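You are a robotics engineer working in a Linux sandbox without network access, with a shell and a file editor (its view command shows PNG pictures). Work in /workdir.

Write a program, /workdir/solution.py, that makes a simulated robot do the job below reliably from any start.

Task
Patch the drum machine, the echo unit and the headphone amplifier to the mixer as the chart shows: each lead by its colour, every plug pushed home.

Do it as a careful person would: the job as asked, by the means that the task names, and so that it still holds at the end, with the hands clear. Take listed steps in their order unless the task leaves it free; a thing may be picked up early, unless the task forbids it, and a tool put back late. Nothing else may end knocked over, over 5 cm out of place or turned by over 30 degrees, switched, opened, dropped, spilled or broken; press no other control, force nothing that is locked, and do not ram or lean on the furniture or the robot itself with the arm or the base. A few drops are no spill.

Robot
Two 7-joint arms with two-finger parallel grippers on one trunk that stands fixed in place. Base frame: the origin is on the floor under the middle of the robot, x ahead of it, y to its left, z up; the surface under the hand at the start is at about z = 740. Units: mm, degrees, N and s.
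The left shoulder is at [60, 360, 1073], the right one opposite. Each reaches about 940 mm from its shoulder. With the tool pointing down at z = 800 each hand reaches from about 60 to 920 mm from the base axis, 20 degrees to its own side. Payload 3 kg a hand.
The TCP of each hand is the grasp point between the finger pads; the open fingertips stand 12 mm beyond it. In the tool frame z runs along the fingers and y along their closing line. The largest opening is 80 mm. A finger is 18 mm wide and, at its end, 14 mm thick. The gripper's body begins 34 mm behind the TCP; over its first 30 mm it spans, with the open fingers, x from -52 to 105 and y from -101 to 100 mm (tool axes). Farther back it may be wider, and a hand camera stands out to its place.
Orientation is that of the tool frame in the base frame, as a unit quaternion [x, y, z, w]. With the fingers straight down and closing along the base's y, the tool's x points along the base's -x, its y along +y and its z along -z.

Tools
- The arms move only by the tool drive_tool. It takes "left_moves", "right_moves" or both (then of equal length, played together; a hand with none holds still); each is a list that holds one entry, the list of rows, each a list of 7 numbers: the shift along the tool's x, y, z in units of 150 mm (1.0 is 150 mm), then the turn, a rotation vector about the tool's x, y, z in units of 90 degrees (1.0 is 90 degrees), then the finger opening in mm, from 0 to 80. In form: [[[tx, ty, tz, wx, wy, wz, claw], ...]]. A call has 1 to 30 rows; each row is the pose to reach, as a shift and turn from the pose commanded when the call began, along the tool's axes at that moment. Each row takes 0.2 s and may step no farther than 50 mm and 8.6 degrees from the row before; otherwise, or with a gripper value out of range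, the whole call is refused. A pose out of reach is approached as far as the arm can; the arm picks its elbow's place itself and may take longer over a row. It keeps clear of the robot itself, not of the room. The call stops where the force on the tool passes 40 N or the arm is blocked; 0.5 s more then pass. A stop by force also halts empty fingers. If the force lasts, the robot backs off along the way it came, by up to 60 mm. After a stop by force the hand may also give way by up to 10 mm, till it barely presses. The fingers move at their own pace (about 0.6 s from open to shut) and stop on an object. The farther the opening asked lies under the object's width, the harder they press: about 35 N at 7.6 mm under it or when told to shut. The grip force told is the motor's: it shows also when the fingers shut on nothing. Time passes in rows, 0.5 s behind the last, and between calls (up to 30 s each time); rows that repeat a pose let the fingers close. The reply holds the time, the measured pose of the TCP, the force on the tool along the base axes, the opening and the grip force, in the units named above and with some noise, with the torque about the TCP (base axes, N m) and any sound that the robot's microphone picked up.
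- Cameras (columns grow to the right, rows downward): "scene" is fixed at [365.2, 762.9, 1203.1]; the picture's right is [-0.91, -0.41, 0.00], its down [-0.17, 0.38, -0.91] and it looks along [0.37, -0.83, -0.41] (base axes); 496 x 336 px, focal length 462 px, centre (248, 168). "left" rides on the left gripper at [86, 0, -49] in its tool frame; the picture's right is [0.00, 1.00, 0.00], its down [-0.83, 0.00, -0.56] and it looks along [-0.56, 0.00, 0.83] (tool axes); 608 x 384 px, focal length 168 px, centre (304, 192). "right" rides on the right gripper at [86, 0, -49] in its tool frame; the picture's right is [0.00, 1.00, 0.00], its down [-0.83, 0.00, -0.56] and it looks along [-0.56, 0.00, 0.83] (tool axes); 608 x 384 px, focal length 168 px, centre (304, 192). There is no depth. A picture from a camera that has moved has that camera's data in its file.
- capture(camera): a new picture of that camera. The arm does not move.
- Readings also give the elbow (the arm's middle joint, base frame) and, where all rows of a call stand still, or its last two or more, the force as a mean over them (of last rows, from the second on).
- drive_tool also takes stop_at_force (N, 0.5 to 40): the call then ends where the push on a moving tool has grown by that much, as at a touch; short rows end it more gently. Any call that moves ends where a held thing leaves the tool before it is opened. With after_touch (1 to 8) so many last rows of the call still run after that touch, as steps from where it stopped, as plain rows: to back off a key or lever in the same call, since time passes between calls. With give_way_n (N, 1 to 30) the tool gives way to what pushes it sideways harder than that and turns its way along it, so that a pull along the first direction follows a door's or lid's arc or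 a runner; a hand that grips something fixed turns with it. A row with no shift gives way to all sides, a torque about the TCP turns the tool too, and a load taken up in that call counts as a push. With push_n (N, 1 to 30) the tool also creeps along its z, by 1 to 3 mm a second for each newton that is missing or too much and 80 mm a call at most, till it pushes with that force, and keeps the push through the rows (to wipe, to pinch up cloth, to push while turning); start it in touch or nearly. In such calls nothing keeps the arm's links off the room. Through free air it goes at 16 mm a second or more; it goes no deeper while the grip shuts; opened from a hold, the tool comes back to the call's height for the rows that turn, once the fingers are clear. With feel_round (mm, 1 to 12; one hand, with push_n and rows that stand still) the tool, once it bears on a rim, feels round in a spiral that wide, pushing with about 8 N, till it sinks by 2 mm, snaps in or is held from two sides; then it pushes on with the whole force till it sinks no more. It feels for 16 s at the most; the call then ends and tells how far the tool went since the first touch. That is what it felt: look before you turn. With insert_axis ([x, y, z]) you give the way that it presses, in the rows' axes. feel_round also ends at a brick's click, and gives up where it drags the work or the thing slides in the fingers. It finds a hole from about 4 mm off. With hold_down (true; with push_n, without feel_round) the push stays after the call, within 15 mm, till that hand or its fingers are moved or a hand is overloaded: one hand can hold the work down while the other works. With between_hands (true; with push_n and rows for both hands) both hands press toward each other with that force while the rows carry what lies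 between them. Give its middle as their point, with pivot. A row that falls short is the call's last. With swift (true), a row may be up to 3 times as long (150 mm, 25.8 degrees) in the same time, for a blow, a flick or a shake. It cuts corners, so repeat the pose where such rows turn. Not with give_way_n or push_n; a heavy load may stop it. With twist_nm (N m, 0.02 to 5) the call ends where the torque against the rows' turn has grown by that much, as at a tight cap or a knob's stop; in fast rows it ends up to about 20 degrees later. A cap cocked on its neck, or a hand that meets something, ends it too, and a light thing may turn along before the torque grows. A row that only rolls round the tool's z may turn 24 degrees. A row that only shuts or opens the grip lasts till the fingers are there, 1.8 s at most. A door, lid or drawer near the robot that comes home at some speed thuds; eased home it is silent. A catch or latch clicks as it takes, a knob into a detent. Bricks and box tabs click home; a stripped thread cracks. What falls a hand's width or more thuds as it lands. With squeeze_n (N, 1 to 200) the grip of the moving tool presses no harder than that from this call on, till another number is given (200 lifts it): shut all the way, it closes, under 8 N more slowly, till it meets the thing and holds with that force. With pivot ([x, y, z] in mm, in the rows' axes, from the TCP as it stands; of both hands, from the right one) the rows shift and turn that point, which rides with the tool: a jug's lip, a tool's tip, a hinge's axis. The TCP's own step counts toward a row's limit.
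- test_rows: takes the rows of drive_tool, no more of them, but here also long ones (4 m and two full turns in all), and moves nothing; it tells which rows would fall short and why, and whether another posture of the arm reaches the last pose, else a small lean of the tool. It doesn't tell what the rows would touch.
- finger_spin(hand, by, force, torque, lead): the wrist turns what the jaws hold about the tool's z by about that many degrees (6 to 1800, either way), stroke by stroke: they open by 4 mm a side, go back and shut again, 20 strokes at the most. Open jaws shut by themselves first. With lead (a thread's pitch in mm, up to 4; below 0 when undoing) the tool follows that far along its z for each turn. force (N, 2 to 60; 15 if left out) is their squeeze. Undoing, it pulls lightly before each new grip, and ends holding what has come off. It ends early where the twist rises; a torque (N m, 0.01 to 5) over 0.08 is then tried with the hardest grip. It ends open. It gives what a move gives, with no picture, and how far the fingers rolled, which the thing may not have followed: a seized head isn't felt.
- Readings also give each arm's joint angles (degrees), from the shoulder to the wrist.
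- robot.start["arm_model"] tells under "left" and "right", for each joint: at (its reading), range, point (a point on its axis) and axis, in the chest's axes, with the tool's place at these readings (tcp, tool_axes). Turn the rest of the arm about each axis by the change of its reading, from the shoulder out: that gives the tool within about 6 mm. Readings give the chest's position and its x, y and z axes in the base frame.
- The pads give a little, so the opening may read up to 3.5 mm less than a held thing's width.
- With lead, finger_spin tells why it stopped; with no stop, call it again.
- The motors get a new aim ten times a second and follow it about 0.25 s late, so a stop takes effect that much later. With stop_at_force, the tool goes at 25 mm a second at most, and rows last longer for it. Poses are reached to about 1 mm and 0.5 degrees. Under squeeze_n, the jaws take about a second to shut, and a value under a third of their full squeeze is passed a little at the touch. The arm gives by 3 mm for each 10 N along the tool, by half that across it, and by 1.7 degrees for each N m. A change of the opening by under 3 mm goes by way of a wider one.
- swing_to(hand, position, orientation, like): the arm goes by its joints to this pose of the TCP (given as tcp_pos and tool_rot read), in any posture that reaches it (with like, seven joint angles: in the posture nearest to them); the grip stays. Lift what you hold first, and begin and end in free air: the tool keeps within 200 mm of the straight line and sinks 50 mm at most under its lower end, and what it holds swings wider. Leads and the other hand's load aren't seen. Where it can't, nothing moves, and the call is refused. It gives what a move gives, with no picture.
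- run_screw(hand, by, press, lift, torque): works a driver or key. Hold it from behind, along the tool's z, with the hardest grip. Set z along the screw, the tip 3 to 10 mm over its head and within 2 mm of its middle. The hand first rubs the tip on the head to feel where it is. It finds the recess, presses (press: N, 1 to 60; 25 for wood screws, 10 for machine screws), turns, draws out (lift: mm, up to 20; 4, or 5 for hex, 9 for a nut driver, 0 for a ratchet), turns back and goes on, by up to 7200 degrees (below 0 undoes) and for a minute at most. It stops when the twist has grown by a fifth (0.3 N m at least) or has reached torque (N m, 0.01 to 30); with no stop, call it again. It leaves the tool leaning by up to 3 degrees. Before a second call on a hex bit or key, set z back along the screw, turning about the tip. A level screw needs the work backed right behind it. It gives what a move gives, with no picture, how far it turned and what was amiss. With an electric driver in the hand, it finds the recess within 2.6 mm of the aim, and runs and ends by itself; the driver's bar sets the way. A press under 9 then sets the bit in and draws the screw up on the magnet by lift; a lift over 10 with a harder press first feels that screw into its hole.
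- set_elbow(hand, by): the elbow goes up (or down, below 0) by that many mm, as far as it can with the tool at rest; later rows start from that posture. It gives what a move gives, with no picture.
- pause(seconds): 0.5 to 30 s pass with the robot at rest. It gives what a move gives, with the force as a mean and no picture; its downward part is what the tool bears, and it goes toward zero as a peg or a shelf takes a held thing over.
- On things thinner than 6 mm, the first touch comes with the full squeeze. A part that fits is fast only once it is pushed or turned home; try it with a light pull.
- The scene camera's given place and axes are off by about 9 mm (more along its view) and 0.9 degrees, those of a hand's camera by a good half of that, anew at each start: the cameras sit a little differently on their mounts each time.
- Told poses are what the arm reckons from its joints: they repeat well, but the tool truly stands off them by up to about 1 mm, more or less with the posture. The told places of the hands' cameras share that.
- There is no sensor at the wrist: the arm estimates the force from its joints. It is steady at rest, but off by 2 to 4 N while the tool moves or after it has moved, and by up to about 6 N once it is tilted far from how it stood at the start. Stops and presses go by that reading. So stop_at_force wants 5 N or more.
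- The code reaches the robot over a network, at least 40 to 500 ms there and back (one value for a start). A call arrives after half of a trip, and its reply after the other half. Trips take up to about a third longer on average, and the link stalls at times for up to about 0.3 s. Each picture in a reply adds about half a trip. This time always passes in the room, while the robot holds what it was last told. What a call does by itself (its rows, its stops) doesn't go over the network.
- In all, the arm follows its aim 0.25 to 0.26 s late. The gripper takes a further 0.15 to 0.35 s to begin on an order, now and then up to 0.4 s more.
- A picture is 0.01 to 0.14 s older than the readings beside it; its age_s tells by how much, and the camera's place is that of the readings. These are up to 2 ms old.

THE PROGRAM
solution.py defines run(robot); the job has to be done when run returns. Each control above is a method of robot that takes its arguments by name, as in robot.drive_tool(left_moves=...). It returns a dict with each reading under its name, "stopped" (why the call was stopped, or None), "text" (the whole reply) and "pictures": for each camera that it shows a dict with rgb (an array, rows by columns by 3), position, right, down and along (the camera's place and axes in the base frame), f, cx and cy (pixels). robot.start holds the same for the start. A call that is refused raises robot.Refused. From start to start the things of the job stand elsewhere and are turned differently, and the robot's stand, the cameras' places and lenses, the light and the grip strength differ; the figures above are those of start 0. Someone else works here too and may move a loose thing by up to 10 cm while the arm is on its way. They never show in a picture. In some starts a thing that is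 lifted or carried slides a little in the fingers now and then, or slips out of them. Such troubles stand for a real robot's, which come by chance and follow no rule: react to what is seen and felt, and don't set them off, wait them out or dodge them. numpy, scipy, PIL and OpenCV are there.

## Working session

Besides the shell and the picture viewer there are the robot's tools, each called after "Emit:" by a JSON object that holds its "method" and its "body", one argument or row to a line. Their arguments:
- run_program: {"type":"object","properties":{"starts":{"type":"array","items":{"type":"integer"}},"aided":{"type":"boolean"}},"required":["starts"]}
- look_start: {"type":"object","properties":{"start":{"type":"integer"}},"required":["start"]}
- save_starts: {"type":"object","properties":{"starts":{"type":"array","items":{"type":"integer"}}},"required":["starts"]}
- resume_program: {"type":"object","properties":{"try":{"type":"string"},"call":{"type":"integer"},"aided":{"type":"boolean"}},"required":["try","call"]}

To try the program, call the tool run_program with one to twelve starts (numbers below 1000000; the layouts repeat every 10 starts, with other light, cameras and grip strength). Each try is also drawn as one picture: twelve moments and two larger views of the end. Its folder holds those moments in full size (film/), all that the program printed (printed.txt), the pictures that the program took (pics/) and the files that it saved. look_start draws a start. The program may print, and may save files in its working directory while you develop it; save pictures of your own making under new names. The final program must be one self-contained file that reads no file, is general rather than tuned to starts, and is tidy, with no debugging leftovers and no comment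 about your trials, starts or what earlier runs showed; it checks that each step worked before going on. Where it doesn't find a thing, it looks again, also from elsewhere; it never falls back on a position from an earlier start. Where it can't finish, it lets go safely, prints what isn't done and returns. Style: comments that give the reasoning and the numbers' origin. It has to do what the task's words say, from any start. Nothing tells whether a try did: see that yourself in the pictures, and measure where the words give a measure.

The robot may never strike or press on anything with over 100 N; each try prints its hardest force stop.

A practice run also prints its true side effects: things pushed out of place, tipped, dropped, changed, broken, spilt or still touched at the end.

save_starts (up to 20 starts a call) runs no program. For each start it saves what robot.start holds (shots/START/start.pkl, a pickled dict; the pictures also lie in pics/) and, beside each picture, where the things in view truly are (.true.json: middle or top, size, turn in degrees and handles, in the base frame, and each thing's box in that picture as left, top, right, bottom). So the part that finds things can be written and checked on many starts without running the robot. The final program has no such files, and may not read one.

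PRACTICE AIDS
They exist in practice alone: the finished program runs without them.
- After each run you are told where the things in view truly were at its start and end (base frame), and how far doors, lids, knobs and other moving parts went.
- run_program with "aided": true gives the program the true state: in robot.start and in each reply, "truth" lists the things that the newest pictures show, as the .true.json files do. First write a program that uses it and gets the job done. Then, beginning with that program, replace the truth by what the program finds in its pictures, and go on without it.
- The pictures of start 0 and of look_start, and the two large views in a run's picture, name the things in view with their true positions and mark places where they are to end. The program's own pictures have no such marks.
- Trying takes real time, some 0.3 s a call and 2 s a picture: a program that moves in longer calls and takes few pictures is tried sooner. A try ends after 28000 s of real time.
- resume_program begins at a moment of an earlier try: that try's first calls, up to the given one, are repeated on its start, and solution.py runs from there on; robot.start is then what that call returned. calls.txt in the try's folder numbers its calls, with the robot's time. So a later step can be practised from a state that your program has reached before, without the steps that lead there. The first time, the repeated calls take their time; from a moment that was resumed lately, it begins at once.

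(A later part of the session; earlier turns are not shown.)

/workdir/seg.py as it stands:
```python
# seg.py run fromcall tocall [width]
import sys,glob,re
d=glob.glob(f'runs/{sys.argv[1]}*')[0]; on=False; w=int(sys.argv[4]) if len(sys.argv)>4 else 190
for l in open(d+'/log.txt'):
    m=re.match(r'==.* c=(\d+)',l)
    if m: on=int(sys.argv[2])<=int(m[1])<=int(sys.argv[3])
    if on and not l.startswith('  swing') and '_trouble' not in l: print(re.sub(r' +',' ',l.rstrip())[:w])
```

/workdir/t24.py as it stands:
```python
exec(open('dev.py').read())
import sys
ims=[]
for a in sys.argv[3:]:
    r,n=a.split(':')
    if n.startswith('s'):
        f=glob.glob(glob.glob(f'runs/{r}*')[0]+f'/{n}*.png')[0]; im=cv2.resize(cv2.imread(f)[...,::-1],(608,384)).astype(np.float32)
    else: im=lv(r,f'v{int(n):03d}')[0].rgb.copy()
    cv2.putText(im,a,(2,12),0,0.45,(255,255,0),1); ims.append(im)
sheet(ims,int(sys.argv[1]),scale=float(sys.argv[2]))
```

```bash
cd /workdir; cat src/e_arms.py src/d_room.py
```

```text
# ---------------------------------------------------------------- the arms

def shoulder(hand):
    return np.array([60.0, 360.0 * SIDE[hand], 1073.0])


def forearm(hand, tcp, axes):
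    """The wrist's middle, and the direction from there to the elbow when that is on top.

    From the arm model: the last axis starts 207 mm behind the TCP and 88 mm beside the wrist,
    and the two links are 327 and 393 mm long.
    """
    along = axes[:, 2]
    home = shoulder(hand) - (tcp - 207 * along)
    wrist = tcp - 207 * along + 88 * unit(home - along * (home @ along))
    reach, home = np.linalg.norm(shoulder(hand) - wrist), unit(shoulder(hand) - wrist)
    bend = np.arccos(np.clip((reach ** 2 + 393 ** 2 - 327 ** 2) / (2 * 393 * reach), -1, 1))
    return wrist, home * np.cos(bend) + unit(UP - home * home[2]) * np.sin(bend)


def posture(hand, tcp, axes):
    """The wrist's distance from the shoulder (719 at most) and the last joint's angle (-209 to 119)."""
    wrist, to_elbow = forearm(hand, tcp, axes)
    joint = SIDE[hand] * np.degrees(np.arctan2(to_elbow @ axes[:, 1], to_elbow @ axes[:, 0]))
    return np.linalg.norm(shoulder(hand) - wrist), (joint + 225) % 360 - 225


def in_reach(hand, tcp, axes):
    reach, joint = posture(hand, tcp, axes)
    return reach < 713 and -194 < joint < 104


def within_reach(hand, tcp, axes):
    """A pose on the way, drawn toward the shoulder and turned off the last joint's stops as far as need be."""
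    tcp = np.array(tcp, float)
    for _ in range(200):
        reach, joint = posture(hand, tcp, axes)
        if reach < 712:
            break
        tcp += 4 * unit((shoulder(hand) - tcp) * [1, 1, 0])
    return tcp, axes @ turn(UP, SIDE[hand] * (joint - np.clip(joint, -200, 110)))


def lean_and_yaw(hand, axes, joint):
    """Tool axes as a lean (rotation vector) from straight down, after a yaw that counts turns as the last joint does."""
    lean = unit(np.cross(-UP, axes[:, 2])) * np.arccos(np.clip(-axes[2, 2], -1, 1))
    yaw = bearing(-Rotation.from_rotvec(-lean).apply(axes[:, 0]))
    return np.append(np.degrees(lean), yaw + 360 * np.round((SIDE[hand] * joint - yaw) / 360))


def between(start, end, step):
    """Poses on a straight line from start to end, each given as (place, lean and yaw); a row may turn 8.6 degrees."""
    def turns(count):
        now = np.linspace(start[1], end[1], count + 1)
        return Rotation.from_rotvec(now[:, :3], degrees=True) * Rotation.from_matrix([tool(yaw) for yaw in now[:, 3]])

    fine = turns(20)
    angle = 20 * np.degrees((fine[:-1].inv() * fine[1:]).magnitude().max())
    count = int(np.ceil(max(np.linalg.norm(end[0] - start[0]) / step, angle / 8, 1e-6)))
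    return list(zip(np.linspace(start[0], end[0], count + 1), turns(count).as_matrix()))[1:]


def finger_points(opening):
    return np.concatenate([grid([-9, 0, 9], s * (opening / 2 + np.array(ys)), [z]).reshape(-1, 3)
                           for s in (-1, 1) for ys, z in (([0, 7, 14], 12), ([0, 16], -4), ([8, 24], -20), ([30], -31))])


CAMERA = np.array([86.0, 0.0, -49.0])
# The hand's outline in its own axes: palm, the block opposite the camera, the camera, the wrist.
BODY_POINTS = np.concatenate([
    grid([-20, 20], np.linspace(-101, 101, 15), [-35, -60, -90]).reshape(-1, 3),
    grid([-52, -36], [-22, 0, 22], [-43, -80]).reshape(-1, 3),
    [(x, y, z) for y in (-14, 14) for x, z in ((96, -51), (110, -71), (75, -62), (50, -80))],
    [55 * heading(a) - z * UP for a in range(0, 360, 30) for z in (115, 160, 210)]])


def arm_gap(room, hand, tcp, axes, opening):
    """How far hand and forearm stay from the room. The fingers' place is known 2 mm better than the rest."""
    body, fingers = (tcp + points @ axes.T for points in (BODY_POINTS, finger_points(opening)))
    wrist, to_elbow = forearm(hand, tcp, axes)
    # The forearm is a row of balls 120 mm thick. Its end is wider, and dips when the wrist bends sideways.
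    balls = wrist + np.multiply.outer([0, 50, 100, 160], to_elbow)
    radius = 60 + 35 * abs(unit(np.cross(to_elbow, axes[:, 2]))[2])
    return min(room.clearance(body).min(), body[:, 2].min() - DESK, room.clearance(fingers).min() + 2,
               room.clearance(balls).min() - radius)


class Arms:
    """The robot's two arms and hand cameras."""

    def __init__(self, robot):
        self.robot, self.told = robot, dict(robot.start)
        self.opening = dict.fromkeys(HANDS, 80.0)
        self.mounts = dict.fromkeys(HANDS, np.zeros(6))
        self.whites = dict.fromkeys(HANDS, np.ones(3, np.float32))

    def call(self, control, **arguments):
        try:
            reply = getattr(self.robot, control)(**arguments)
        except self.robot.Refused as refusal:
            raise Trouble(f"{control} was refused: {refusal}") from None
        self.told.update(reply)
        return reply

    def pose(self, hand):
        return np.array(self.told[hand + "_tcp_pos"]), Rotation.from_quat(self.told[hand + "_tool_rot"]).as_matrix()

    def joints(self, hand):
        return self.told[hand + "_joint angles"]

    def width(self, hand):
        return self.told[hand + "_grip_width"]

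    def look(self, hand):
        picture = self.call("capture", camera=hand)["pictures"][hand]
        view = View(picture, hand, *self.pose(hand), self.width(hand), self.mounts[hand])
        view.white = self.whites[hand]
        return view

    def rows(self, hand, poses):
        tcp, axes = self.pose(hand)
        return [[[*map(float, (p - tcp) @ axes / 150),
                  *map(float, Rotation.from_matrix(axes.T @ r).as_rotvec(degrees=True) / 90), self.opening[hand]]
                 for p, r in poses]]

    def drive(self, paths, **options):
        """One call that takes each hand through its poses."""
        count = max(map(len, paths.values()))
        moves = {hand + "_moves": self.rows(hand, poses + poses[-1:] * (count - len(poses)))
                 for hand, poses in paths.items()}
        return self.call("drive_tool", **moves, **options)

    def path(self, hand, corners, step):
        tcp, axes = self.pose(hand)
        stops = [(tcp, lean_and_yaw(hand, axes, self.joints(hand)[6]))]
        stops += [(p, lean_and_yaw(hand, r, posture(hand, p, r)[1])) for p, r in corners]
        return [pose for a, b in zip(stops, stops[1:]) for pose in between(a, b, step)]

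    def misses(self, hand, tcp, axes):
        """Whether the tool is more than 10 mm or 8 degrees from that pose."""
        here, now = self.pose(hand)
        return np.linalg.norm(here - tcp) > 10 or np.trace(now.T @ axes) < 2.98

    def follow(self, corners, step=36.0):
        """Take each hand through its list of corner poses; raises Trouble if it is stopped or falls short."""
        paths = {hand: self.path(hand, poses, step) for hand, poses in corners.items()}
        count = max(map(len, paths.values()))
        paths = {hand: [poses[(k + 1) * len(poses) // (count + 1)] for k in range(count)] for hand, poses in paths.items()}
        # Up to 22 rows keep a call's whole turn under 180 degrees.
        for first in range(0, count, 22):
            part = {hand: poses[first:first + 22] for hand, poses in paths.items()}
            stopped = self.drive(part)["stopped"]
            for hand, poses in part.items():
                # Rows count from the commanded pose, which a push leaves some way from the measured one.
                if not stopped and self.misses(hand, *poses[-1]):
                    stopped = self.drive({hand: self.path(hand, poses[-1:], step)[:22]})["stopped"]
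                if stopped or self.misses(hand, *poses[-1]):
                    raise Trouble(stopped or f"the {hand} hand fell short of {poses[-1][0].round()}")

    def skirt(self, hand, corners):
        """As follow, for a long way that would leave the arm's reach in between."""
        way = self.path(hand, corners, 28)
        self.follow({hand: [within_reach(hand, *pose) for pose in way[2:-1:3]] + way[-1:]}, step=30)

    def move(self, hand, tcp, axes=None, step=36.0):
        self.follow({hand: [(np.asarray(tcp, float), self.pose(hand)[1] if axes is None else axes)]}, step)

    def settle(self, hand, tcp, axes, within=0.5):
        """Friction in the joints leaves the tool up to a millimetre or two off; nudge it to the place."""
        for _ in range(4):
            if np.linalg.norm(self.pose(hand)[0] - tcp) > within:
                self.move(hand, tcp, axes)

    def swing(self, hand, tcp, axes, like):
        self.call("swing_to", hand=hand, position=list(map(float, tcp)), like=like,
                  orientation=list(map(float, Rotation.from_matrix(axes).as_quat())))

    def feel(self, hand, shift, force, step=2.0):
        """Shift slowly, up to a touch of that force. The stop comes 0.25 s late: at 10 mm/s, some 8 N later."""
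        tcp, axes = self.pose(hand)
        count = int(np.clip(np.ceil(np.linalg.norm(shift) / step), 1, 30))
        return self.drive({hand: [(tcp + shift * (k + 1) / count, axes) for k in range(count)]}, stop_at_force=force)

    def grip(self, hand, opening):
        """Set the fingers, and tell how wide they stay."""
        self.opening[hand] = float(opening)
        for _ in range(3):
            if not self.drive({hand: [self.pose(hand)] * 3})["stopped"]:
                break
        return self.width(hand)


# ---------------------------------------------------------------- the chart and the desk's edge

class Chart:
    """The sheet on its stand: the middle of its lower edge, and its turn."""
    SIZE, LEAN = (420.0, 310.0), 27.0

    def __init__(self, foot, yaw):
        self.foot, self.yaw = np.array(foot, float), yaw

    def distance(self, points):
        """From the wedge of sheet and stand; below 0 inside it."""
        q = (np.asarray(points, float) - self.foot) @ turn(UP, self.yaw)
        tilted = q @ turn([0, 1, 0], self.LEAN)
        d = np.stack([-tilted[..., 0], np.abs(q[..., 1]) - self.SIZE[0] / 2, tilted[..., 2] - self.SIZE[1]], -1)
        return np.linalg.norm(np.maximum(d, 0), axis=-1) + np.minimum(d.max(-1), 0)


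def find_chart(views, boxes):
    """The sheet's lower edge is where the wood ends in all views of the desk's level."""
    xs, ys = np.arange(800.0, 1100, 2), np.arange(-500.0, 500, 2)
    papers = []
    for view in views:
        rgb = view.rgb / view.white
        paper = ramp(np.linalg.norm(hue(rgb), axis=-1), 0.25, 0.15) * ramp(view.grey, 60, 90)
        papers.append(cv2.morphologyEx(paper.astype(np.float32), cv2.MORPH_CLOSE, np.ones((5, 5))))
    paper = agreed(seen_in(views, boxes, None, papers, grid(xs, ys, [DESK + 2])[:, :, 0]), 0.2)
    best = (0.0, None)
    half = int(Chart.SIZE[0] / 4)
    for yaw in np.arange(-25.0, 25.1, 1.0):
        shear = -np.tan(np.radians(yaw))
        square = ndimage.affine_transform(paper, [[1, shear], [0, 1]], offset=(-shear * len(ys) / 2, 0), order=1)
        edge = ndimage.correlate1d(square, [-1, -1, -1, 1, 1, 1], axis=0) / 3
        merit = ndimage.uniform_filter1d(edge, int(2 * half * np.cos(np.radians(yaw))), axis=1)
        i, j = np.unravel_index(merit.argmax(), merit.shape)
        if merit[i, j] > best[0]:
            best = (merit[i, j], Chart([xs[i] - 1 + shear * ys[j], ys[j], DESK], yaw))
    return best[1] if best[0] > 0.3 else None


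def find_desk_edge(views, boxes):
    """The x of the desk's front edge: the step in brightness that lies at the same place in all views."""
    front = min(box.middle[0] for box in boxes.values()) - BOX_DEPTH / 2
    xs = np.arange(front - 120, front + 30)
    points = grid(xs, np.arange(-450.0, 450, 10), [DESK])[:, :, 0]
    rows = seen_in(views, boxes, None, [np.log(v.grey + 10) for v in views], points)
    steps = np.clip(rows[:, 4:] - rows[:, :-4], -0.4, 0.4)
    return xs[2 + agreed(np.moveaxis(steps, 1, 2).reshape(-1, len(xs) - 4), 20).argmax()]


class Room:
    """What the hands have to keep clear of."""

    def __init__(self, boxes, chart, edge):
        self.boxes, self.chart, self.edge = boxes, chart, edge
        self.plugged = {}  # (box, label): colour
        # The desk is 1300 mm wide, and the row of boxes stands at its middle within 20 mm.
        ys = [corner[1] for box in boxes.values() for corner in box.corners()]
        self.middle = (min(ys) + max(ys)) / 2

    def with_plugs(self, plugged):
        room = copy.copy(self)
        room.plugged = plugged
        return room

    def jack(self, key):
        return self.boxes[key[0]].jack(key[1])

    def back(self):
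        """The x of the hindmost corner of any box."""
        return max(box.corners()[:, 0].max() for box in self.boxes.values())

    def on_desk(self, points, margin):
        return (points[..., 0] > self.edge + margin) & (np.abs(points[..., 1] - self.middle) < 635 - margin)

    def clearance(self, points):
        """From the chart, the casings, their knobs and the plugs that stand in them."""
        gaps = [self.chart.distance(points)]
        for box in self.boxes.values():
            # Knobs and keys stand 14 mm high on the front third of each panel.
            knobs = np.linalg.norm(np.maximum(np.abs(box.local(points) - [-45, 0, 0]) - [23, box.half[1], 15], 0), axis=-1)
            gaps += [box.distance(points), knobs]
        for key in self.plugged:
            d = points - self.jack(key)
            gaps.append(np.linalg.norm(d - np.clip(d[..., 2:], 0, 2 * BARREL + RELIEF) * UP, axis=-1) - BARREL_RADIUS)
        return np.min(gaps, 0)

    def arched(self, point):
        """Whether a patched lead may hang over this place: the cables lean back by up to 160 mm."""
        ends = {}
        for key, colour in self.plugged.items():
            ends.setdefault(colour, []).append(self.jack(key)[1])
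        return point[0] > self.back() - 50 and any(min(ys) - 45 < point[1] < max(ys) + 45 for ys in ends.values() if len(ys) > 1)

    def track(self, box, views, lost=False):
        """A box is loose: put it where its open jacks show now. It stays unless another pose explains more of them.
        A knob or a letter can pass for one jack, so one alone moves the box far only if it is lost."""
        labels = [label for label in box.panel["jacks"] if (box.name, label) not in self.plugged]
        holes = [centre_jack(view, hole, 3.0) for view in views
                 for hole in find_jacks(view, box.middle[2], box.middle, (170, 230))
                 if panel_name(view, hole, hole - heading(box.yaw)) == box.name]
        holes = np.array([hole for hole in holes if hole is not None]).reshape(-1, 3)

        def explained(pose):
            gaps = {label: np.linalg.norm(holes - pose.jack(label), axis=1) for label in labels}
            return {label: holes[gap.argmin()] for label, gap in gaps.items() if (gap < 6).any()}

        poses = [box] + [Box(box.name, hole - turn(UP, yaw) @ [*box.panel["jacks"][label], 0], yaw)
                         for hole in holes for label in labels for yaw in box.yaw + np.arange(-30, 31, 6)]
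        best = max(poses, key=lambda pose: len(explained(pose)) - np.linalg.norm(pose.middle - box.middle) / 200
                   - abs(pose.yaw - box.yaw) / 100)
        if len(explained(best)) > 1:
            best = fit_box(box.name, explained(best))
        elif np.linalg.norm(best.middle - box.middle) > 15 and not lost:
            return
        box.middle, box.yaw = best.middle, best.yaw
```

```bash
cd /workdir; ls runs/026_start22 | grep -E '^(v1[2-3]|s1[2-3])' | tr '\n' ' '; python t24.py 3 1 026_start22:128 026_start22:129 026_start22:130 026_start22:131 026_start22:132 026_start22:133 026_start22:134 026_start22:s136 026_start22:136
```

```text
s136_trouble.png v120_r_aim.pkl v121_r_scan.pkl v122_r_scan.pkl v123_r_scan.pkl v124_r_scan.pkl v125_r_take.pkl v126_r_take.pkl v127_l_find_hanging.pkl v128_l_find_hanging.pkl v129_r_aim.pkl v130_r_aim.pkl v131_r_aim.pkl v132_r_aim.pkl v133_r_aim.pkl v134_r_aim.pkl v135_l_trouble.pkl v136_r_trouble.pkl v137_r_scan.pkl v138_r_scan.pkl v139_r_scan.pkl 
```

View /workdir/v/a.png

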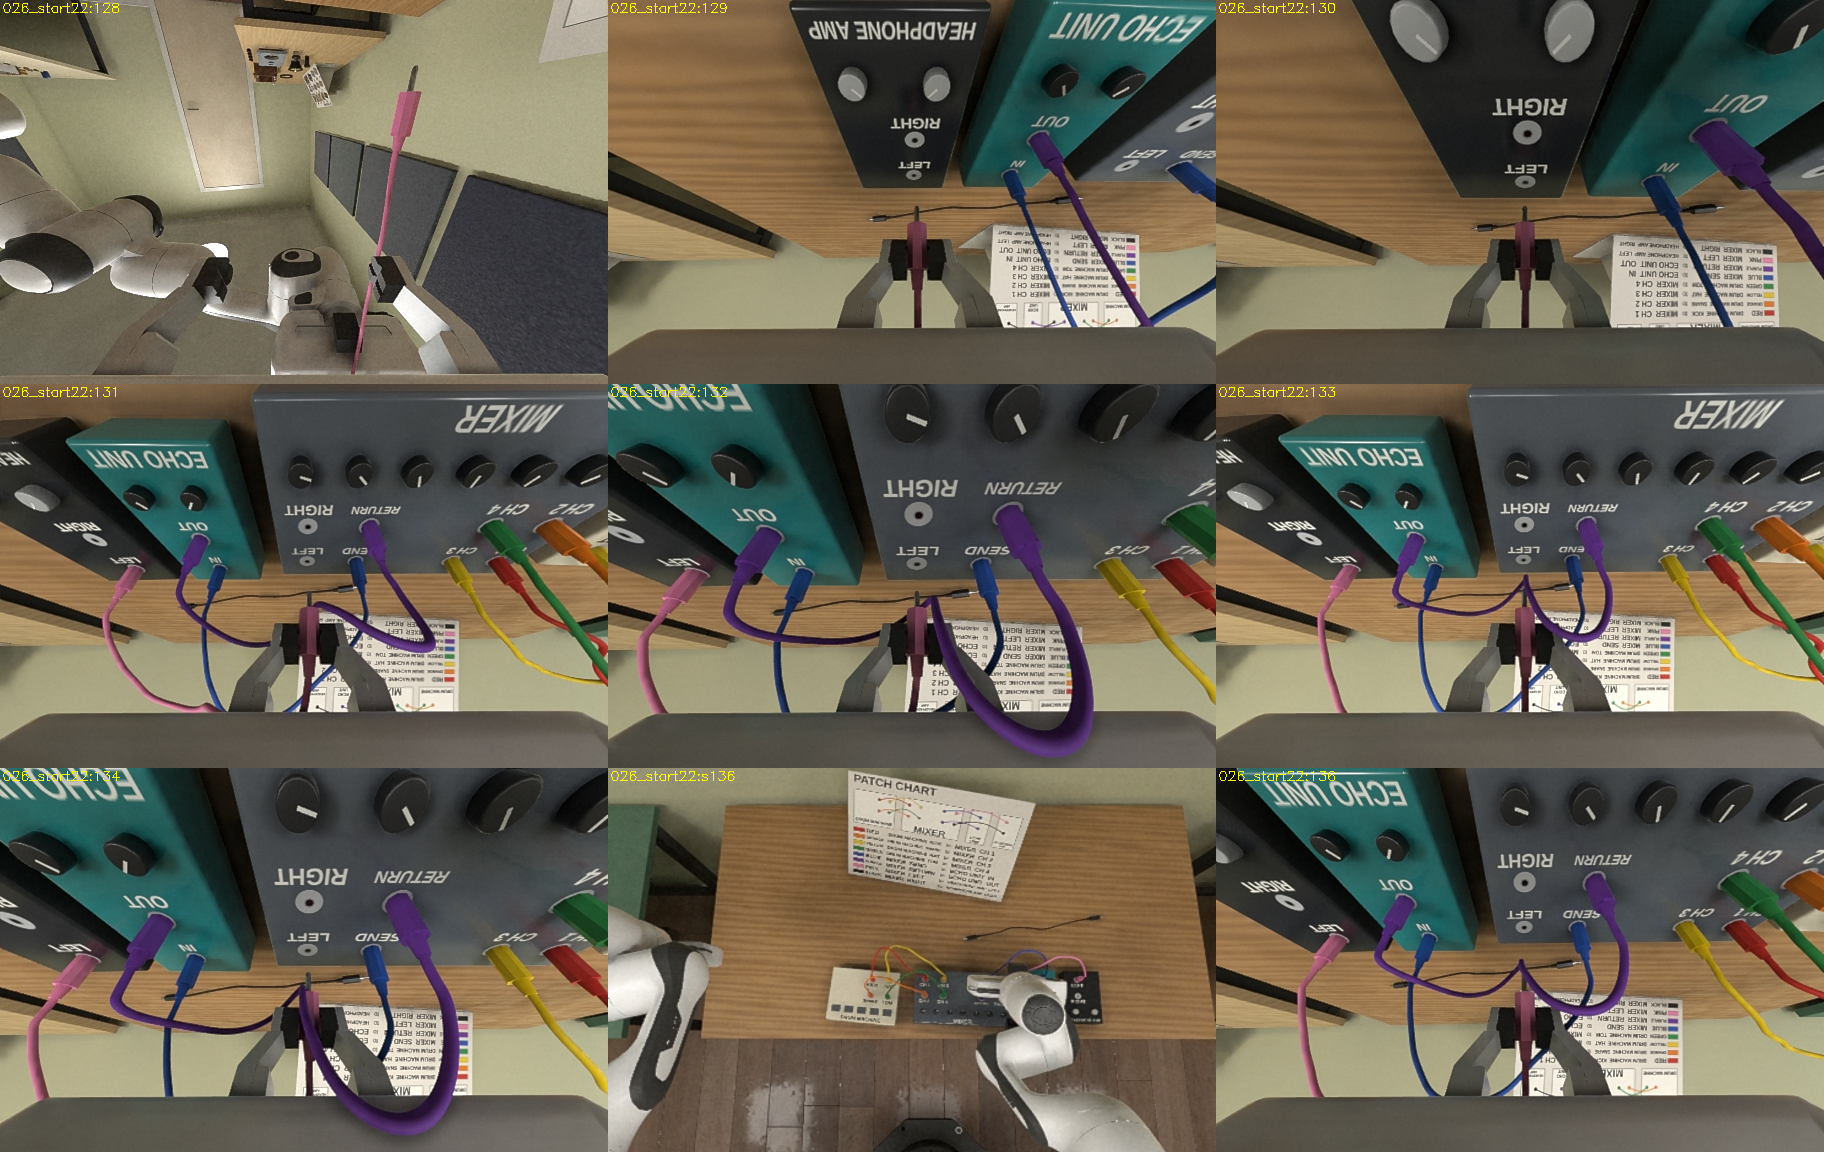

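```bash
cd /workdir; python seg.py 026_start30 593 710 200; python seg.py 026_start35 730 812 200; sed -n '655,672p' runs/026_start30/calls.txt | cut -c1-260;  sed -n '796,810p' runs/026_start35/calls.txt | cut -c1-260; grep -n -A9 '^PATCH' src_v1/g_job.py src_v2/g_job.py | cut -c1-60
```

```text
== purple OUT wide=False t=1098 c=593 v=113
 plugs [ 734.7 -531.6 746. ] b-101 z0.00 s0.96; [ 796.6 -204.3 746. ] b80 z0.00 s0.91; plans 0.6 [ 734.7 -531.6 753.5] [ 0. -0. 0. -101.]; 3.2 [ 797.2 -204.4 755.2] [ 1. 4. -0. 80.]; t=1108 c=601
 note spares (1.5,) [ 734.8 -531.4 746. ] 0.9687344746372935 (np.float64(0.018595041322314047), array([ 734.8, -531.4, 753.5]), 22.0)
 note run up 0.0
 note width 11.2
 plugs [ 729.1 -60.6 1083.1] b-9 z-1.00 s0.93; [ 701.9 -52.4 1082.9] b-18 z-0.49 s0.52; plans t=1180 c=637
 aim right ('echo unit', 'OUT')
 push [ 0.3 -0.4 8. ] [-1.4, 2.1, 0.5] stop t=1206 c=653
 push [-0.6 -0. 2.5] [-1.4, 1.6, 1.7] stop SNAP t=1213 c=654
 push [-0.1 -0.2 2.2] [-1.7, 1.3, 1.5] stop t=1215 c=655
purple lead: stopped in row 6 (left hand): the held thing left the tool; the commanded pose is now the measured one
 ! thud 1227.8 666
== purple RETURN wide=True t=1241 c=672 v=125
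 plugs [ 825.5 -154.7 747.7] b53 z-0.13 s0.92; plans 7.6 [ 825. -155.3 754.9] [ 8. -6. 0. 53.]; t=1270 c=696
 note spares (4.7, 1.5) [ 825.6 -154.7 747.5] 0.94822701870322 (np.float64(6.516822812871471), array([ 825.3, -155.1, 758.1]), 22.0)
 note run up 0.0 [17. -6.5 -1.5] [47.9 33.1 -1.5]
purple lead: the fingers met something beside the purple plug
== purple RETURN wide=True t=1302 c=710 v=141
 track mixer [ 76.4 -54.5 0. 6.2]
 plugs [833.5 -65.8 750.1] b99 z-0.30 s0.91; [ 841.4 -296.2 801.4] b-66 z-1.00 s0.80; plans t=1331 c=734
purple lead: the plug lies where the hand cannot get at it
== black RIGHT wide=False t=1411 c=730 v=124
 plugs [ 842.8 -600.5 746. ] b-71 z0.00 s0.93; [ 877.7 -280. 746. ] b71 z0.00 s0.90; plans 1.8 [ 842. -600.3 756.6] [ -8. -7. 0. -71.]; 2.8 [ 876.7 -281.9 755.9] [18. -9. 0. 63.]; t=1423 c=738
 note spares (1.5,) [ 843.2 -600.8 746. ] 0.9490860894801612 (np.float64(0.8037396694214878), array([ 842.3, -600.5, 756.6]), 22.0)
 note run up 0.0
 note width 10.5
 plugs [ 730.2 -63. 1080.9] b81 z-1.00 s0.84; plans t=1500 c=774
 aim right ('headphone amp', 'RIGHT')
 push [ 0.7 -0.1 3.6] [0.4, 0.2, -0.9] stop t=1531 c=794
 push [ 0.6 -0.3 -1.1] [0.1, -0.2, 1.7] stop SNAP t=1533 c=795
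black lead: stopped in row 6 (left hand): the held thing left the tool; the commanded pose is now the measured one
 ! thud 1547.4 806
== black RIGHT wide=True t=1563 c=812 v=136
black lead: no loose black plug in sight
655 1215.1 s drive_tool
656 1216.7 s drive_tool
657 1218.0 s drive_tool
658 1219.6 s drive_tool
659 1221.8 s drive_tool
660 1222.9 s drive_tool
661 1223.9 s drive_tool
662 1225.8 s drive_tool
663 1225.9 s capture
664 1226.0 s capture
665 1226.2 s capture
666 1227.8 s drive_tool
667 1229.4 s drive_tool
668 1234.0 s drive_tool
669 1235.5 s swing_to
670 1237.1 s drive_tool
671 1239.7 s drive_tool
672 1240.9 s swing_to
796 1534.9 s drive_tool
797 1536.2 s drive_tool
798 1538.1 s drive_tool
799 1540.4 s drive_tool
800 1541.3 s drive_tool
801 1542.9 s drive_tool
802 1545.0 s drive_tool
803 1545.1 s capture
804 1545.4 s capture
805 1545.7 s capture
806 1547.4 s drive_tool
807 1549.3 s drive_tool
808 1554.5 s drive_tool
809 1556.2 s swing_to
810 1557.9 s drive_tool
src_v1/g_job.py:6:PATCH = {
src_v1/g_job.py-7-    "yellow": (("drum machine", "HAT"), ("
src_v1/g_job.py-8-    "red": (("drum machine", "KICK"), ("mi
src_v1/g_job.py-9-    "green": (("drum machine", "TOM"), ("m
src_v1/g_job.py-10-    "orange": (("drum machine", "SNARE"),
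src_v1/g_job.py-11-    "blue": (("echo unit", "IN"), ("mixer
src_v1/g_job.py-12-    "purple": (("echo unit", "OUT"), ("mi
src_v1/g_job.py-13-    "pink": (("headphone amp", "LEFT"), (
src_v1/g_job.py-14-    "black": (("headphone amp", "RIGHT"),
src_v1/g_job.py-15-}
--
src_v2/g_job.py:6:PATCH = {
src_v2/g_job.py-7-    "yellow": (("drum machine", "HAT"), ("
src_v2/g_job.py-8-    "red": (("drum machine", "KICK"), ("mi
src_v2/g_job.py-9-    "green": (("drum machine", "TOM"), ("m
src_v2/g_job.py-10-    "orange": (("drum machine", "SNARE"),
src_v2/g_job.py-11-    "blue": (("echo unit", "IN"), ("mixer
src_v2/g_job.py-12-    "purple": (("echo unit", "OUT"), ("mi
src_v2/g_job.py-13-    "pink": (("headphone amp", "LEFT"), (
src_v2/g_job.py-14-    "black": (("headphone amp", "RIGHT"),
src_v2/g_job.py-15-}
```

```bash
cd /workdir; ls runs/026_start30 | grep -E '^(v12|s12)' | tr '\n' ' ';ls runs/026_start35 | grep -E '^(v13|s13)' | tr '\n' ' '; python t24.py 3 1 026_start30:121 026_start30:123 026_start30:124 026_start30:s125 026_start30:125 026_start35:132 026_start35:134 026_start35:135 026_start35:s136
```

```text
s125_trouble.png v120_l_find_hanging.pkl v121_l_find_hanging.pkl v122_r_aim.pkl v123_r_aim.pkl v124_l_trouble.pkl v125_r_trouble.pkl v126_r_scan.pkl v127_r_scan.pkl v128_r_scan.pkl v129_r_scan.pkl s136_trouble.png v130_r_take.pkl v131_l_find_hanging.pkl v132_l_find_hanging.pkl v133_r_aim.pkl v134_r_aim.pkl v135_l_trouble.pkl v136_r_trouble.pkl v137_r_scan.pkl v138_r_scan.pkl v139_r_scan.pkl 
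```

View /workdir/v/a.png

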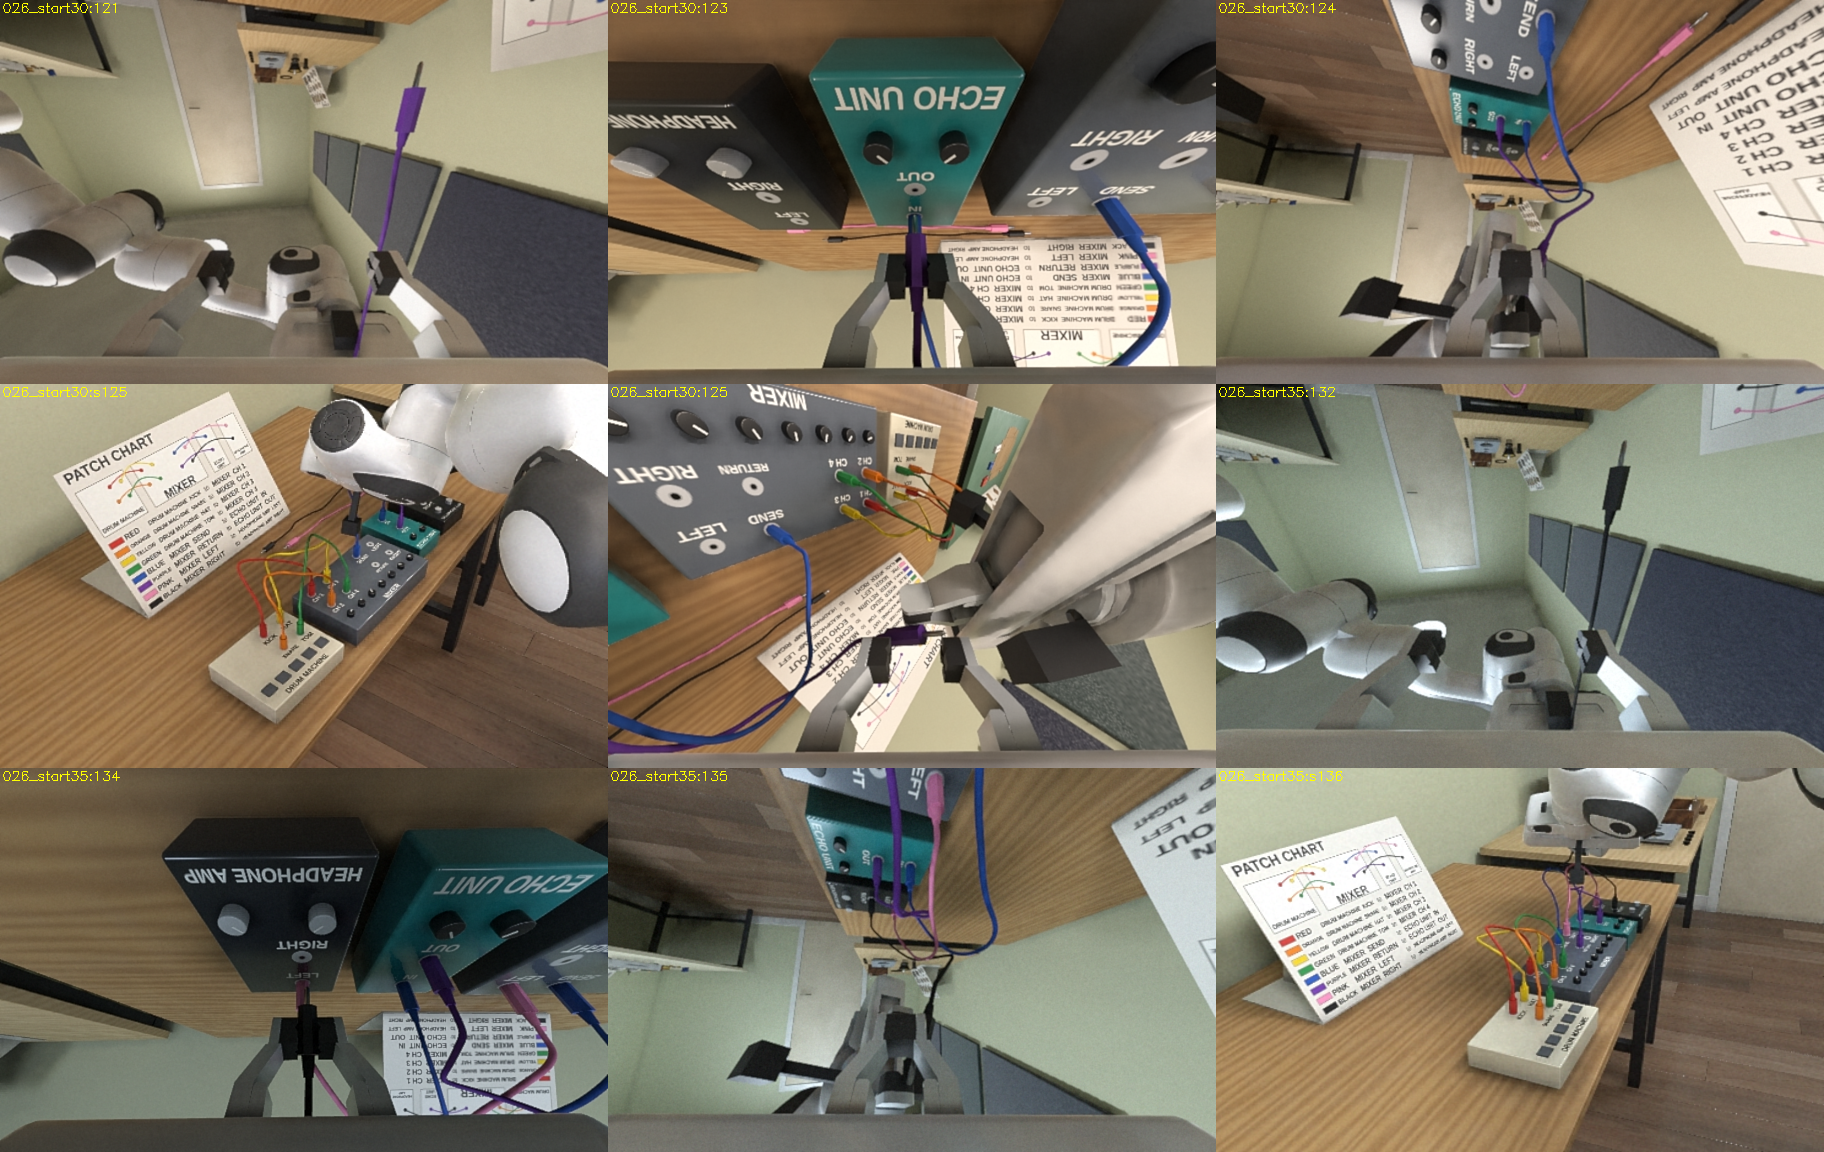

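```bash
cd /workdir; sed -n '1,40p' runs/026_start34/log.txt | grep -v swing | cut -c1-220; ls runs/026_start34 | grep -E '^(v0[2-4]|s0)' | tr '\n' ' '; python t24.py 3 1 026_start34:17 026_start34:23 026_start34:24 026_start34:34 026_start34:35 026_start34:38 026_start34:39 026_start34:40 026_start34:41
```

```text
== ready yellow [841.8 388.5 746. ] b88 s0.94; [831.4  55.6 746. ] b-91 s0.93; t=48 c=35 v=21
== ready red [756.5 400.  746. ] b92 s0.95; [761.   67.8 746. ] b-89 s0.94; t=48 c=35 v=21
== ready green [871.3  31.3 746. ] b-99 s0.97; [929.8 357.4 746. ] b80 s0.94; t=48 c=35 v=21
  note bring left [929.8 357.4 746. ] (np.float64(3.7), array([219.9,  40. ,  -4. ])) [867.9 428.8 778.4]
  note spares (1.5,) [931.  359.1 746. ] 0.9593208081494202 (np.float64(3.7239002267573693), array([929.1, 358.4, 758.4]), 46.0)
  note run up 0.0
  note width 10.4
  note place [869.1 454.4 778.4] [  25.   -12.9    0.  -112.1]
== ready green [864.1 131.4 746. ] b-81 s0.97; [867.7 457.7 746. ] b77 s0.91; t=107 c=58 v=28
== ready orange [795.9  73.6 746. ] b-90 s0.95; [795.9 405.  746. ] b90 s0.95; t=107 c=58 v=28
== ready blue [ 761.6 -415.9  746. ] b-89 s0.96; [763.7 -82.2 746. ] b84 s0.95; t=127 c=69 v=33
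== ready purple [794.6 -21.1 746. ] b88 s0.96; [ 784.5 -354.5  746. ] b-94 s0.96; [789.3 -44.5 758.8] b-122 s0.77; t=127 c=69 v=33
== ready pink [ 709.2 -490.5  746. ] b-96 s0.94; [ 780.4 -168.1  746. ] b86 s0.91; t=127 c=69 v=33
== ready black [870.  -78.1 746. ] b93 s0.90; [ 887.  -410.1  746. ] b-86 s0.88; t=127 c=69 v=33
== yellow HAT wide=False t=140 c=70 v=33
  plugs [830.9  55.8 746. ] b-91 z0.00 s0.94; [840.6 389.3 746. ] b88 z0.00 s0.90; plans 4.4 [829.9  57.8 757.6] [-19.  -6.   0. -83.]; 1.9 [840.6 389.3 753.5] [ 0. -0.  0. 88.]; t=148 c=78
  note spares (4.7, 1.5) [840.7 389.6 746. ] 0.7109500073485058 (np.float64(0.43232844289312533), array([840.7, 389.6, 756.7]), 22.0)
  note run up 0.0 [27.3 68.   0. ] [-43.5  14.7   0. ]
  note width 11.2
  ! thud, thud, thud, thud 216.2 109
  plugs [ 718.8   62.2 1078.9] b28 z-1.00 s0.82; plans t=225 c=114
  aim left ('drum machine', 'HAT')
  push [ 0.2 -0.4  6.6] [1.3, 1.0, 1.4] stop  t=254 c=134
  push [-1.8 -1.8  1.2] [1.0, 0.1, 0.5] stop SNAP t=263 c=135
  push [-1.9 -1.8  1.2] [-0.2, 1.0, 1.6] stop  t=265 c=136
  aim left ('mixer', 'CH 3')
  push [-0.2  0.1  6.3] [1.7, 1.5, 2.3] stop  t=297 c=156
  push [-0.2  0.1  1.5] [-0.9, 1.4, 2.9] stop SNAP t=302 c=157
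  push [-0.2  0.1  1.5] [-0.4, 1.2, 2.4] stop  t=304 c=158
== red KICK wide=False t=308 c=161 v=45
  plugs [756.4 400.  746. ] b92 z0.00 s0.96; [760.9  68.1 746. ] b-89 z0.00 s0.95; plans 0.6 [756.4 400.  753.5] [ 0. -0.  0. 92.]; 4.3 [761.6  68.  755.4] [  0.   4.  -0. -97.]; t=319 c=169
  note spares (1.5,) [756.6 399.6 746. ] 0.965772081472337 (np.float64(0.018595041322314047), array([756.6, 399.6, 753.5]), 22.0)
  note run up 0.0 [39.6  5.1  0. ]
  note width 10.8
  plugs [ 726.7   51.  1080.4] b-70 z-1.00 s0.88; plans t=397 c=206
  aim left ('drum machine', 'KICK')
  push [-0.6  0.2  7.6] [-0.2, 2.1, 2.7] stop  t=426 c=225
  push [-1.4 -0.5  1.9] [-1.3, 1.3, 0.4] stop SNAP t=436 c=226
  push [-1.4 -0.4  1.9] [-1.8, 1.5, 2.0] stop  t=438 c=227
s071_trouble.png s085_trouble.png s099_trouble.png v020_l_scan.pkl v021_l_scan.pkl v022_l_take.pkl v023_l_take.pkl v024_l_scan.pkl v025_l_scan.pkl v026_l_scan.pkl v027_l_scan.pkl v028_l_scan.pkl v029_r_scan.pkl v030_r_scan.pkl v031_r_scan.pkl v032_r_scan.pkl v033_r_scan.pkl v034_l_scan.pkl v035_l_scan.pkl v036_l_scan.pkl v037_l_scan.pkl v038_l_take.pkl v039_l_take.pkl v040_r_find_hanging.pkl v041_r_find_hanging.pkl v042_l_aim.pkl v043_l_aim.pkl v044_l_aim.pkl v045_l_aim.pkl v046_l_scan.pkl v047_l_scan.pkl v048_l_scan.pkl v049_l_scan.pkl 
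```

View /workdir/v/a.png

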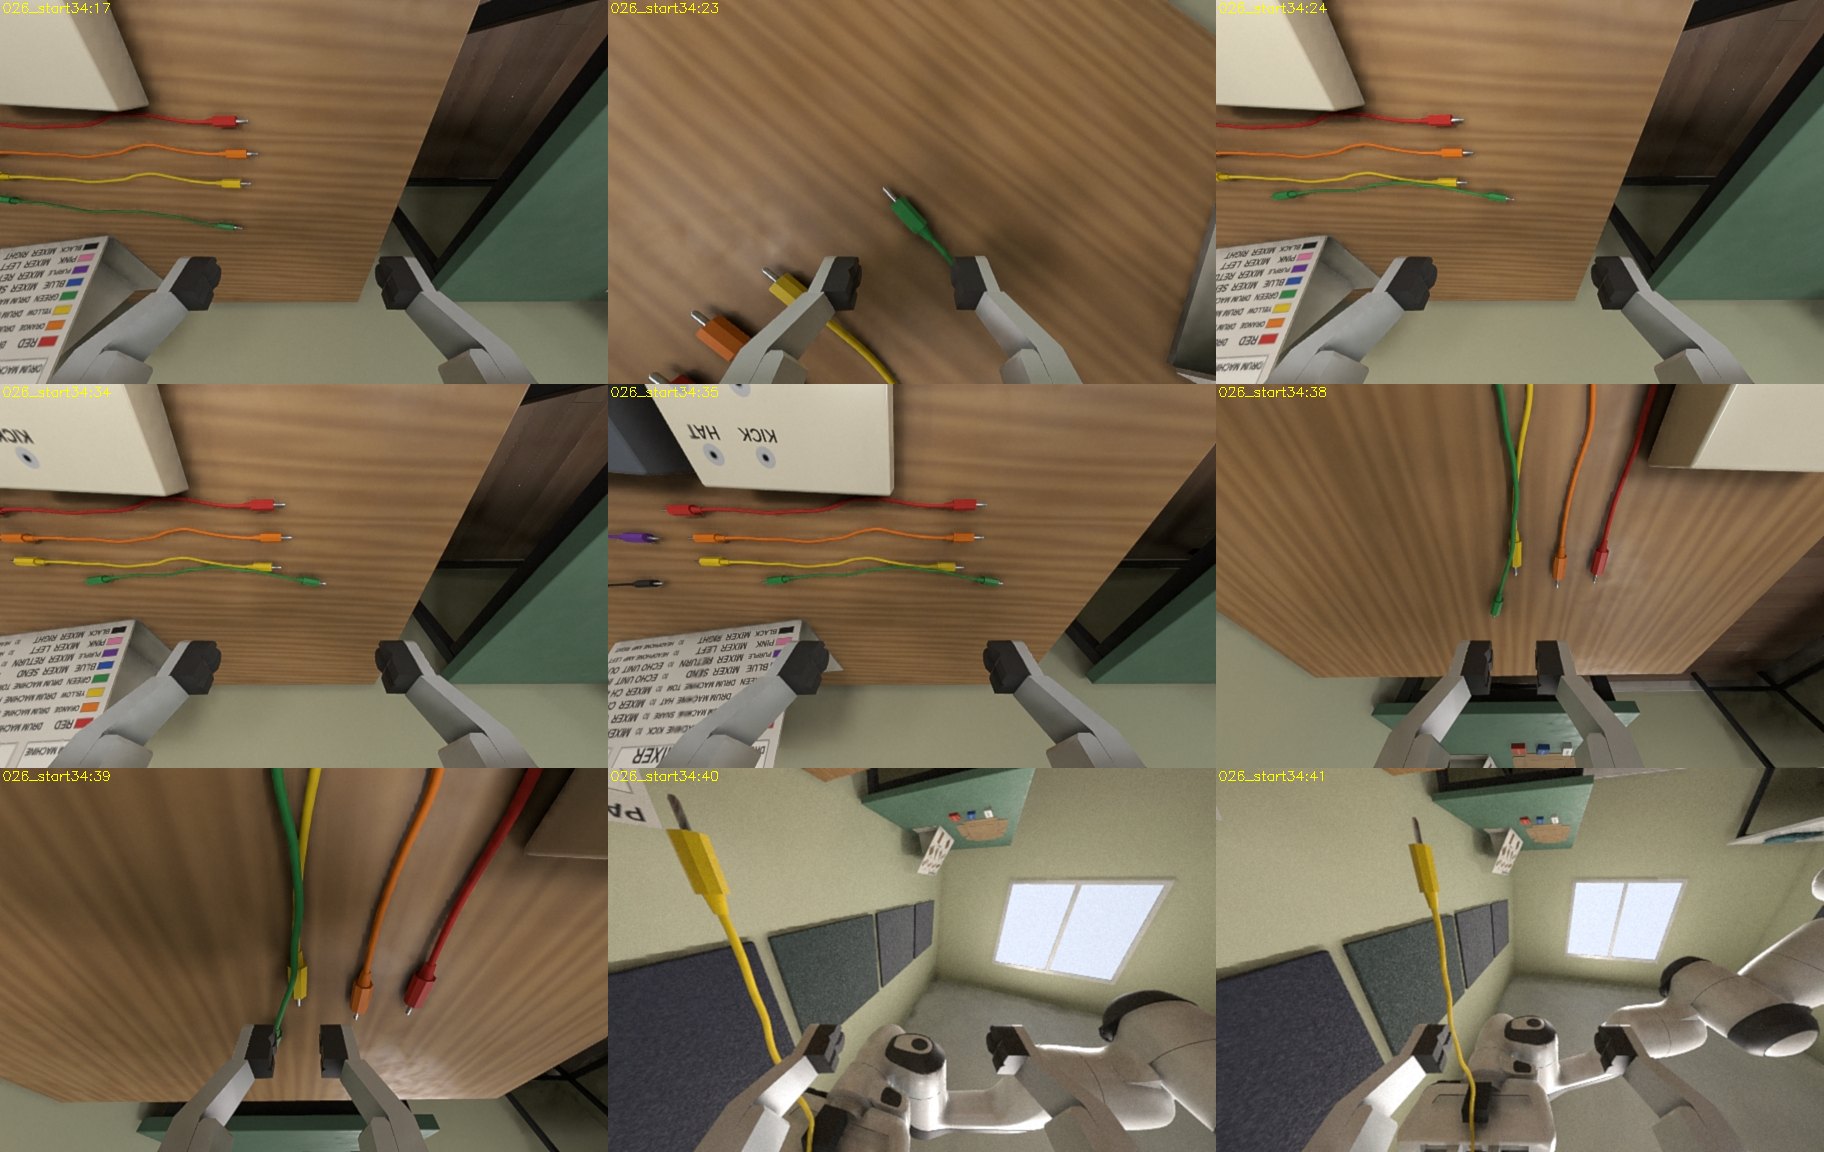

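```bash
cd /workdir; ls runs | cut -c1-3 | uniq -c | tr '\n' ' '; echo; grep -E "slipped|left the tool|missed the pin|not taken from" runs/0{17,18,19,20,21,22,23,24,25,26}*/log.txt 2>/dev/null | cut -c6-150 | sort | uniq -c; ls runs/026_start30 | grep -v '^[vs][0-9]' | grep -v '^state'; cat t38.py
```

```text
      1 002       1 003      10 004       1 005       1 006       1 007       1 008       1 009       1 010       1 011       1 012       6 013       1 014       1 015       1 016      10 017       1 018       1 019       1 020       1 021       1 022       2 023       4 024       6 025       9 026 
      1 017_start10/log.txt:yellow lead: the plug slipped out
      1 017_start15/log.txt:black lead: the second hand missed the pin
      1 017_start18/log.txt:blue lead: stopped in row 2 (right hand): the held thing left the tool; the commanded pose is now the measured one
      1 017_start19/log.txt:black lead: the second hand missed the pin
      1 017_start19/log.txt:orange lead: the second hand missed the pin
      1 017_start19/log.txt:yellow lead: the second hand missed the pin
      1 024_start24/log.txt:purple lead: the second hand missed the pin
      1 024_start26/log.txt:pink lead: stopped in row 2 (left hand): the held thing left the tool; the commanded pose is now the measured one
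      1 026_start22/log.txt:pink lead: the second hand missed the pin
      1 026_start30/log.txt:purple lead: stopped in row 6 (left hand): the held thing left the tool; the commanded pose is now the measured one
      1 026_start35/log.txt:black lead: stopped in row 6 (left hand): the held thing left the tool; the commanded pose is now the measured one
calls.txt
film
film.png
log.txt
pics
printed.txt
room.pkl
solution.py
exec(open('dev.py').read())
import sys
for s in map(int,sys.argv[1:]):
    R=lroom(f'017_start1{s}'); V,B=survey(s); plugged={}
    P={c:[p for p in find_plugs(V,B,c,(620,-680,LYING),(960,520,LYING+10)) if c!='black' or min(b.distance(p.middle) for b in B.values())>14][:2] for c in PATCH}
    for c,keys in PATCH.items():
        taker='left' if keys[0][0]=='drum machine' else 'right'; later=R.with_plugs(plugged); t=time.time()
        plugs=sorted(P[c],key=lambda p:-SIDE[taker]*p.middle[1])
        if not any(handy(later,taker,p,5,6.5) for p in plugs):
            out=[]
            for p,hand in itertools.product(plugs,(taker,OTHER[taker])):
                plan=choose_grasp(R,hand,p,askew_grips)
                place=plan and choose_place(R,later,hand,taker,plan[1],plan[1].axes@plan[1].held.axis,[q for d in P if d!=c for q in P[d]],clutter_measure(V,B,c))
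                out.append(f"{hand[0]} {p.middle[:2].round()} "+(f"cost {plan[0]:.1f} tw {(plan[1].opening-22)/.6:.0f} {lean_and_yaw(hand,plan[1].axes,0).round()} -> {place and (place[-1][0].round(),lean_and_yaw(hand,place[-1][1],0).round())}" if plan else '-'))
                if place: break
            print(s,c,*out,f'{time.time()-t:.1f}s',sep=' | ')
        plugged.update(dict.fromkeys(keys,c))
```

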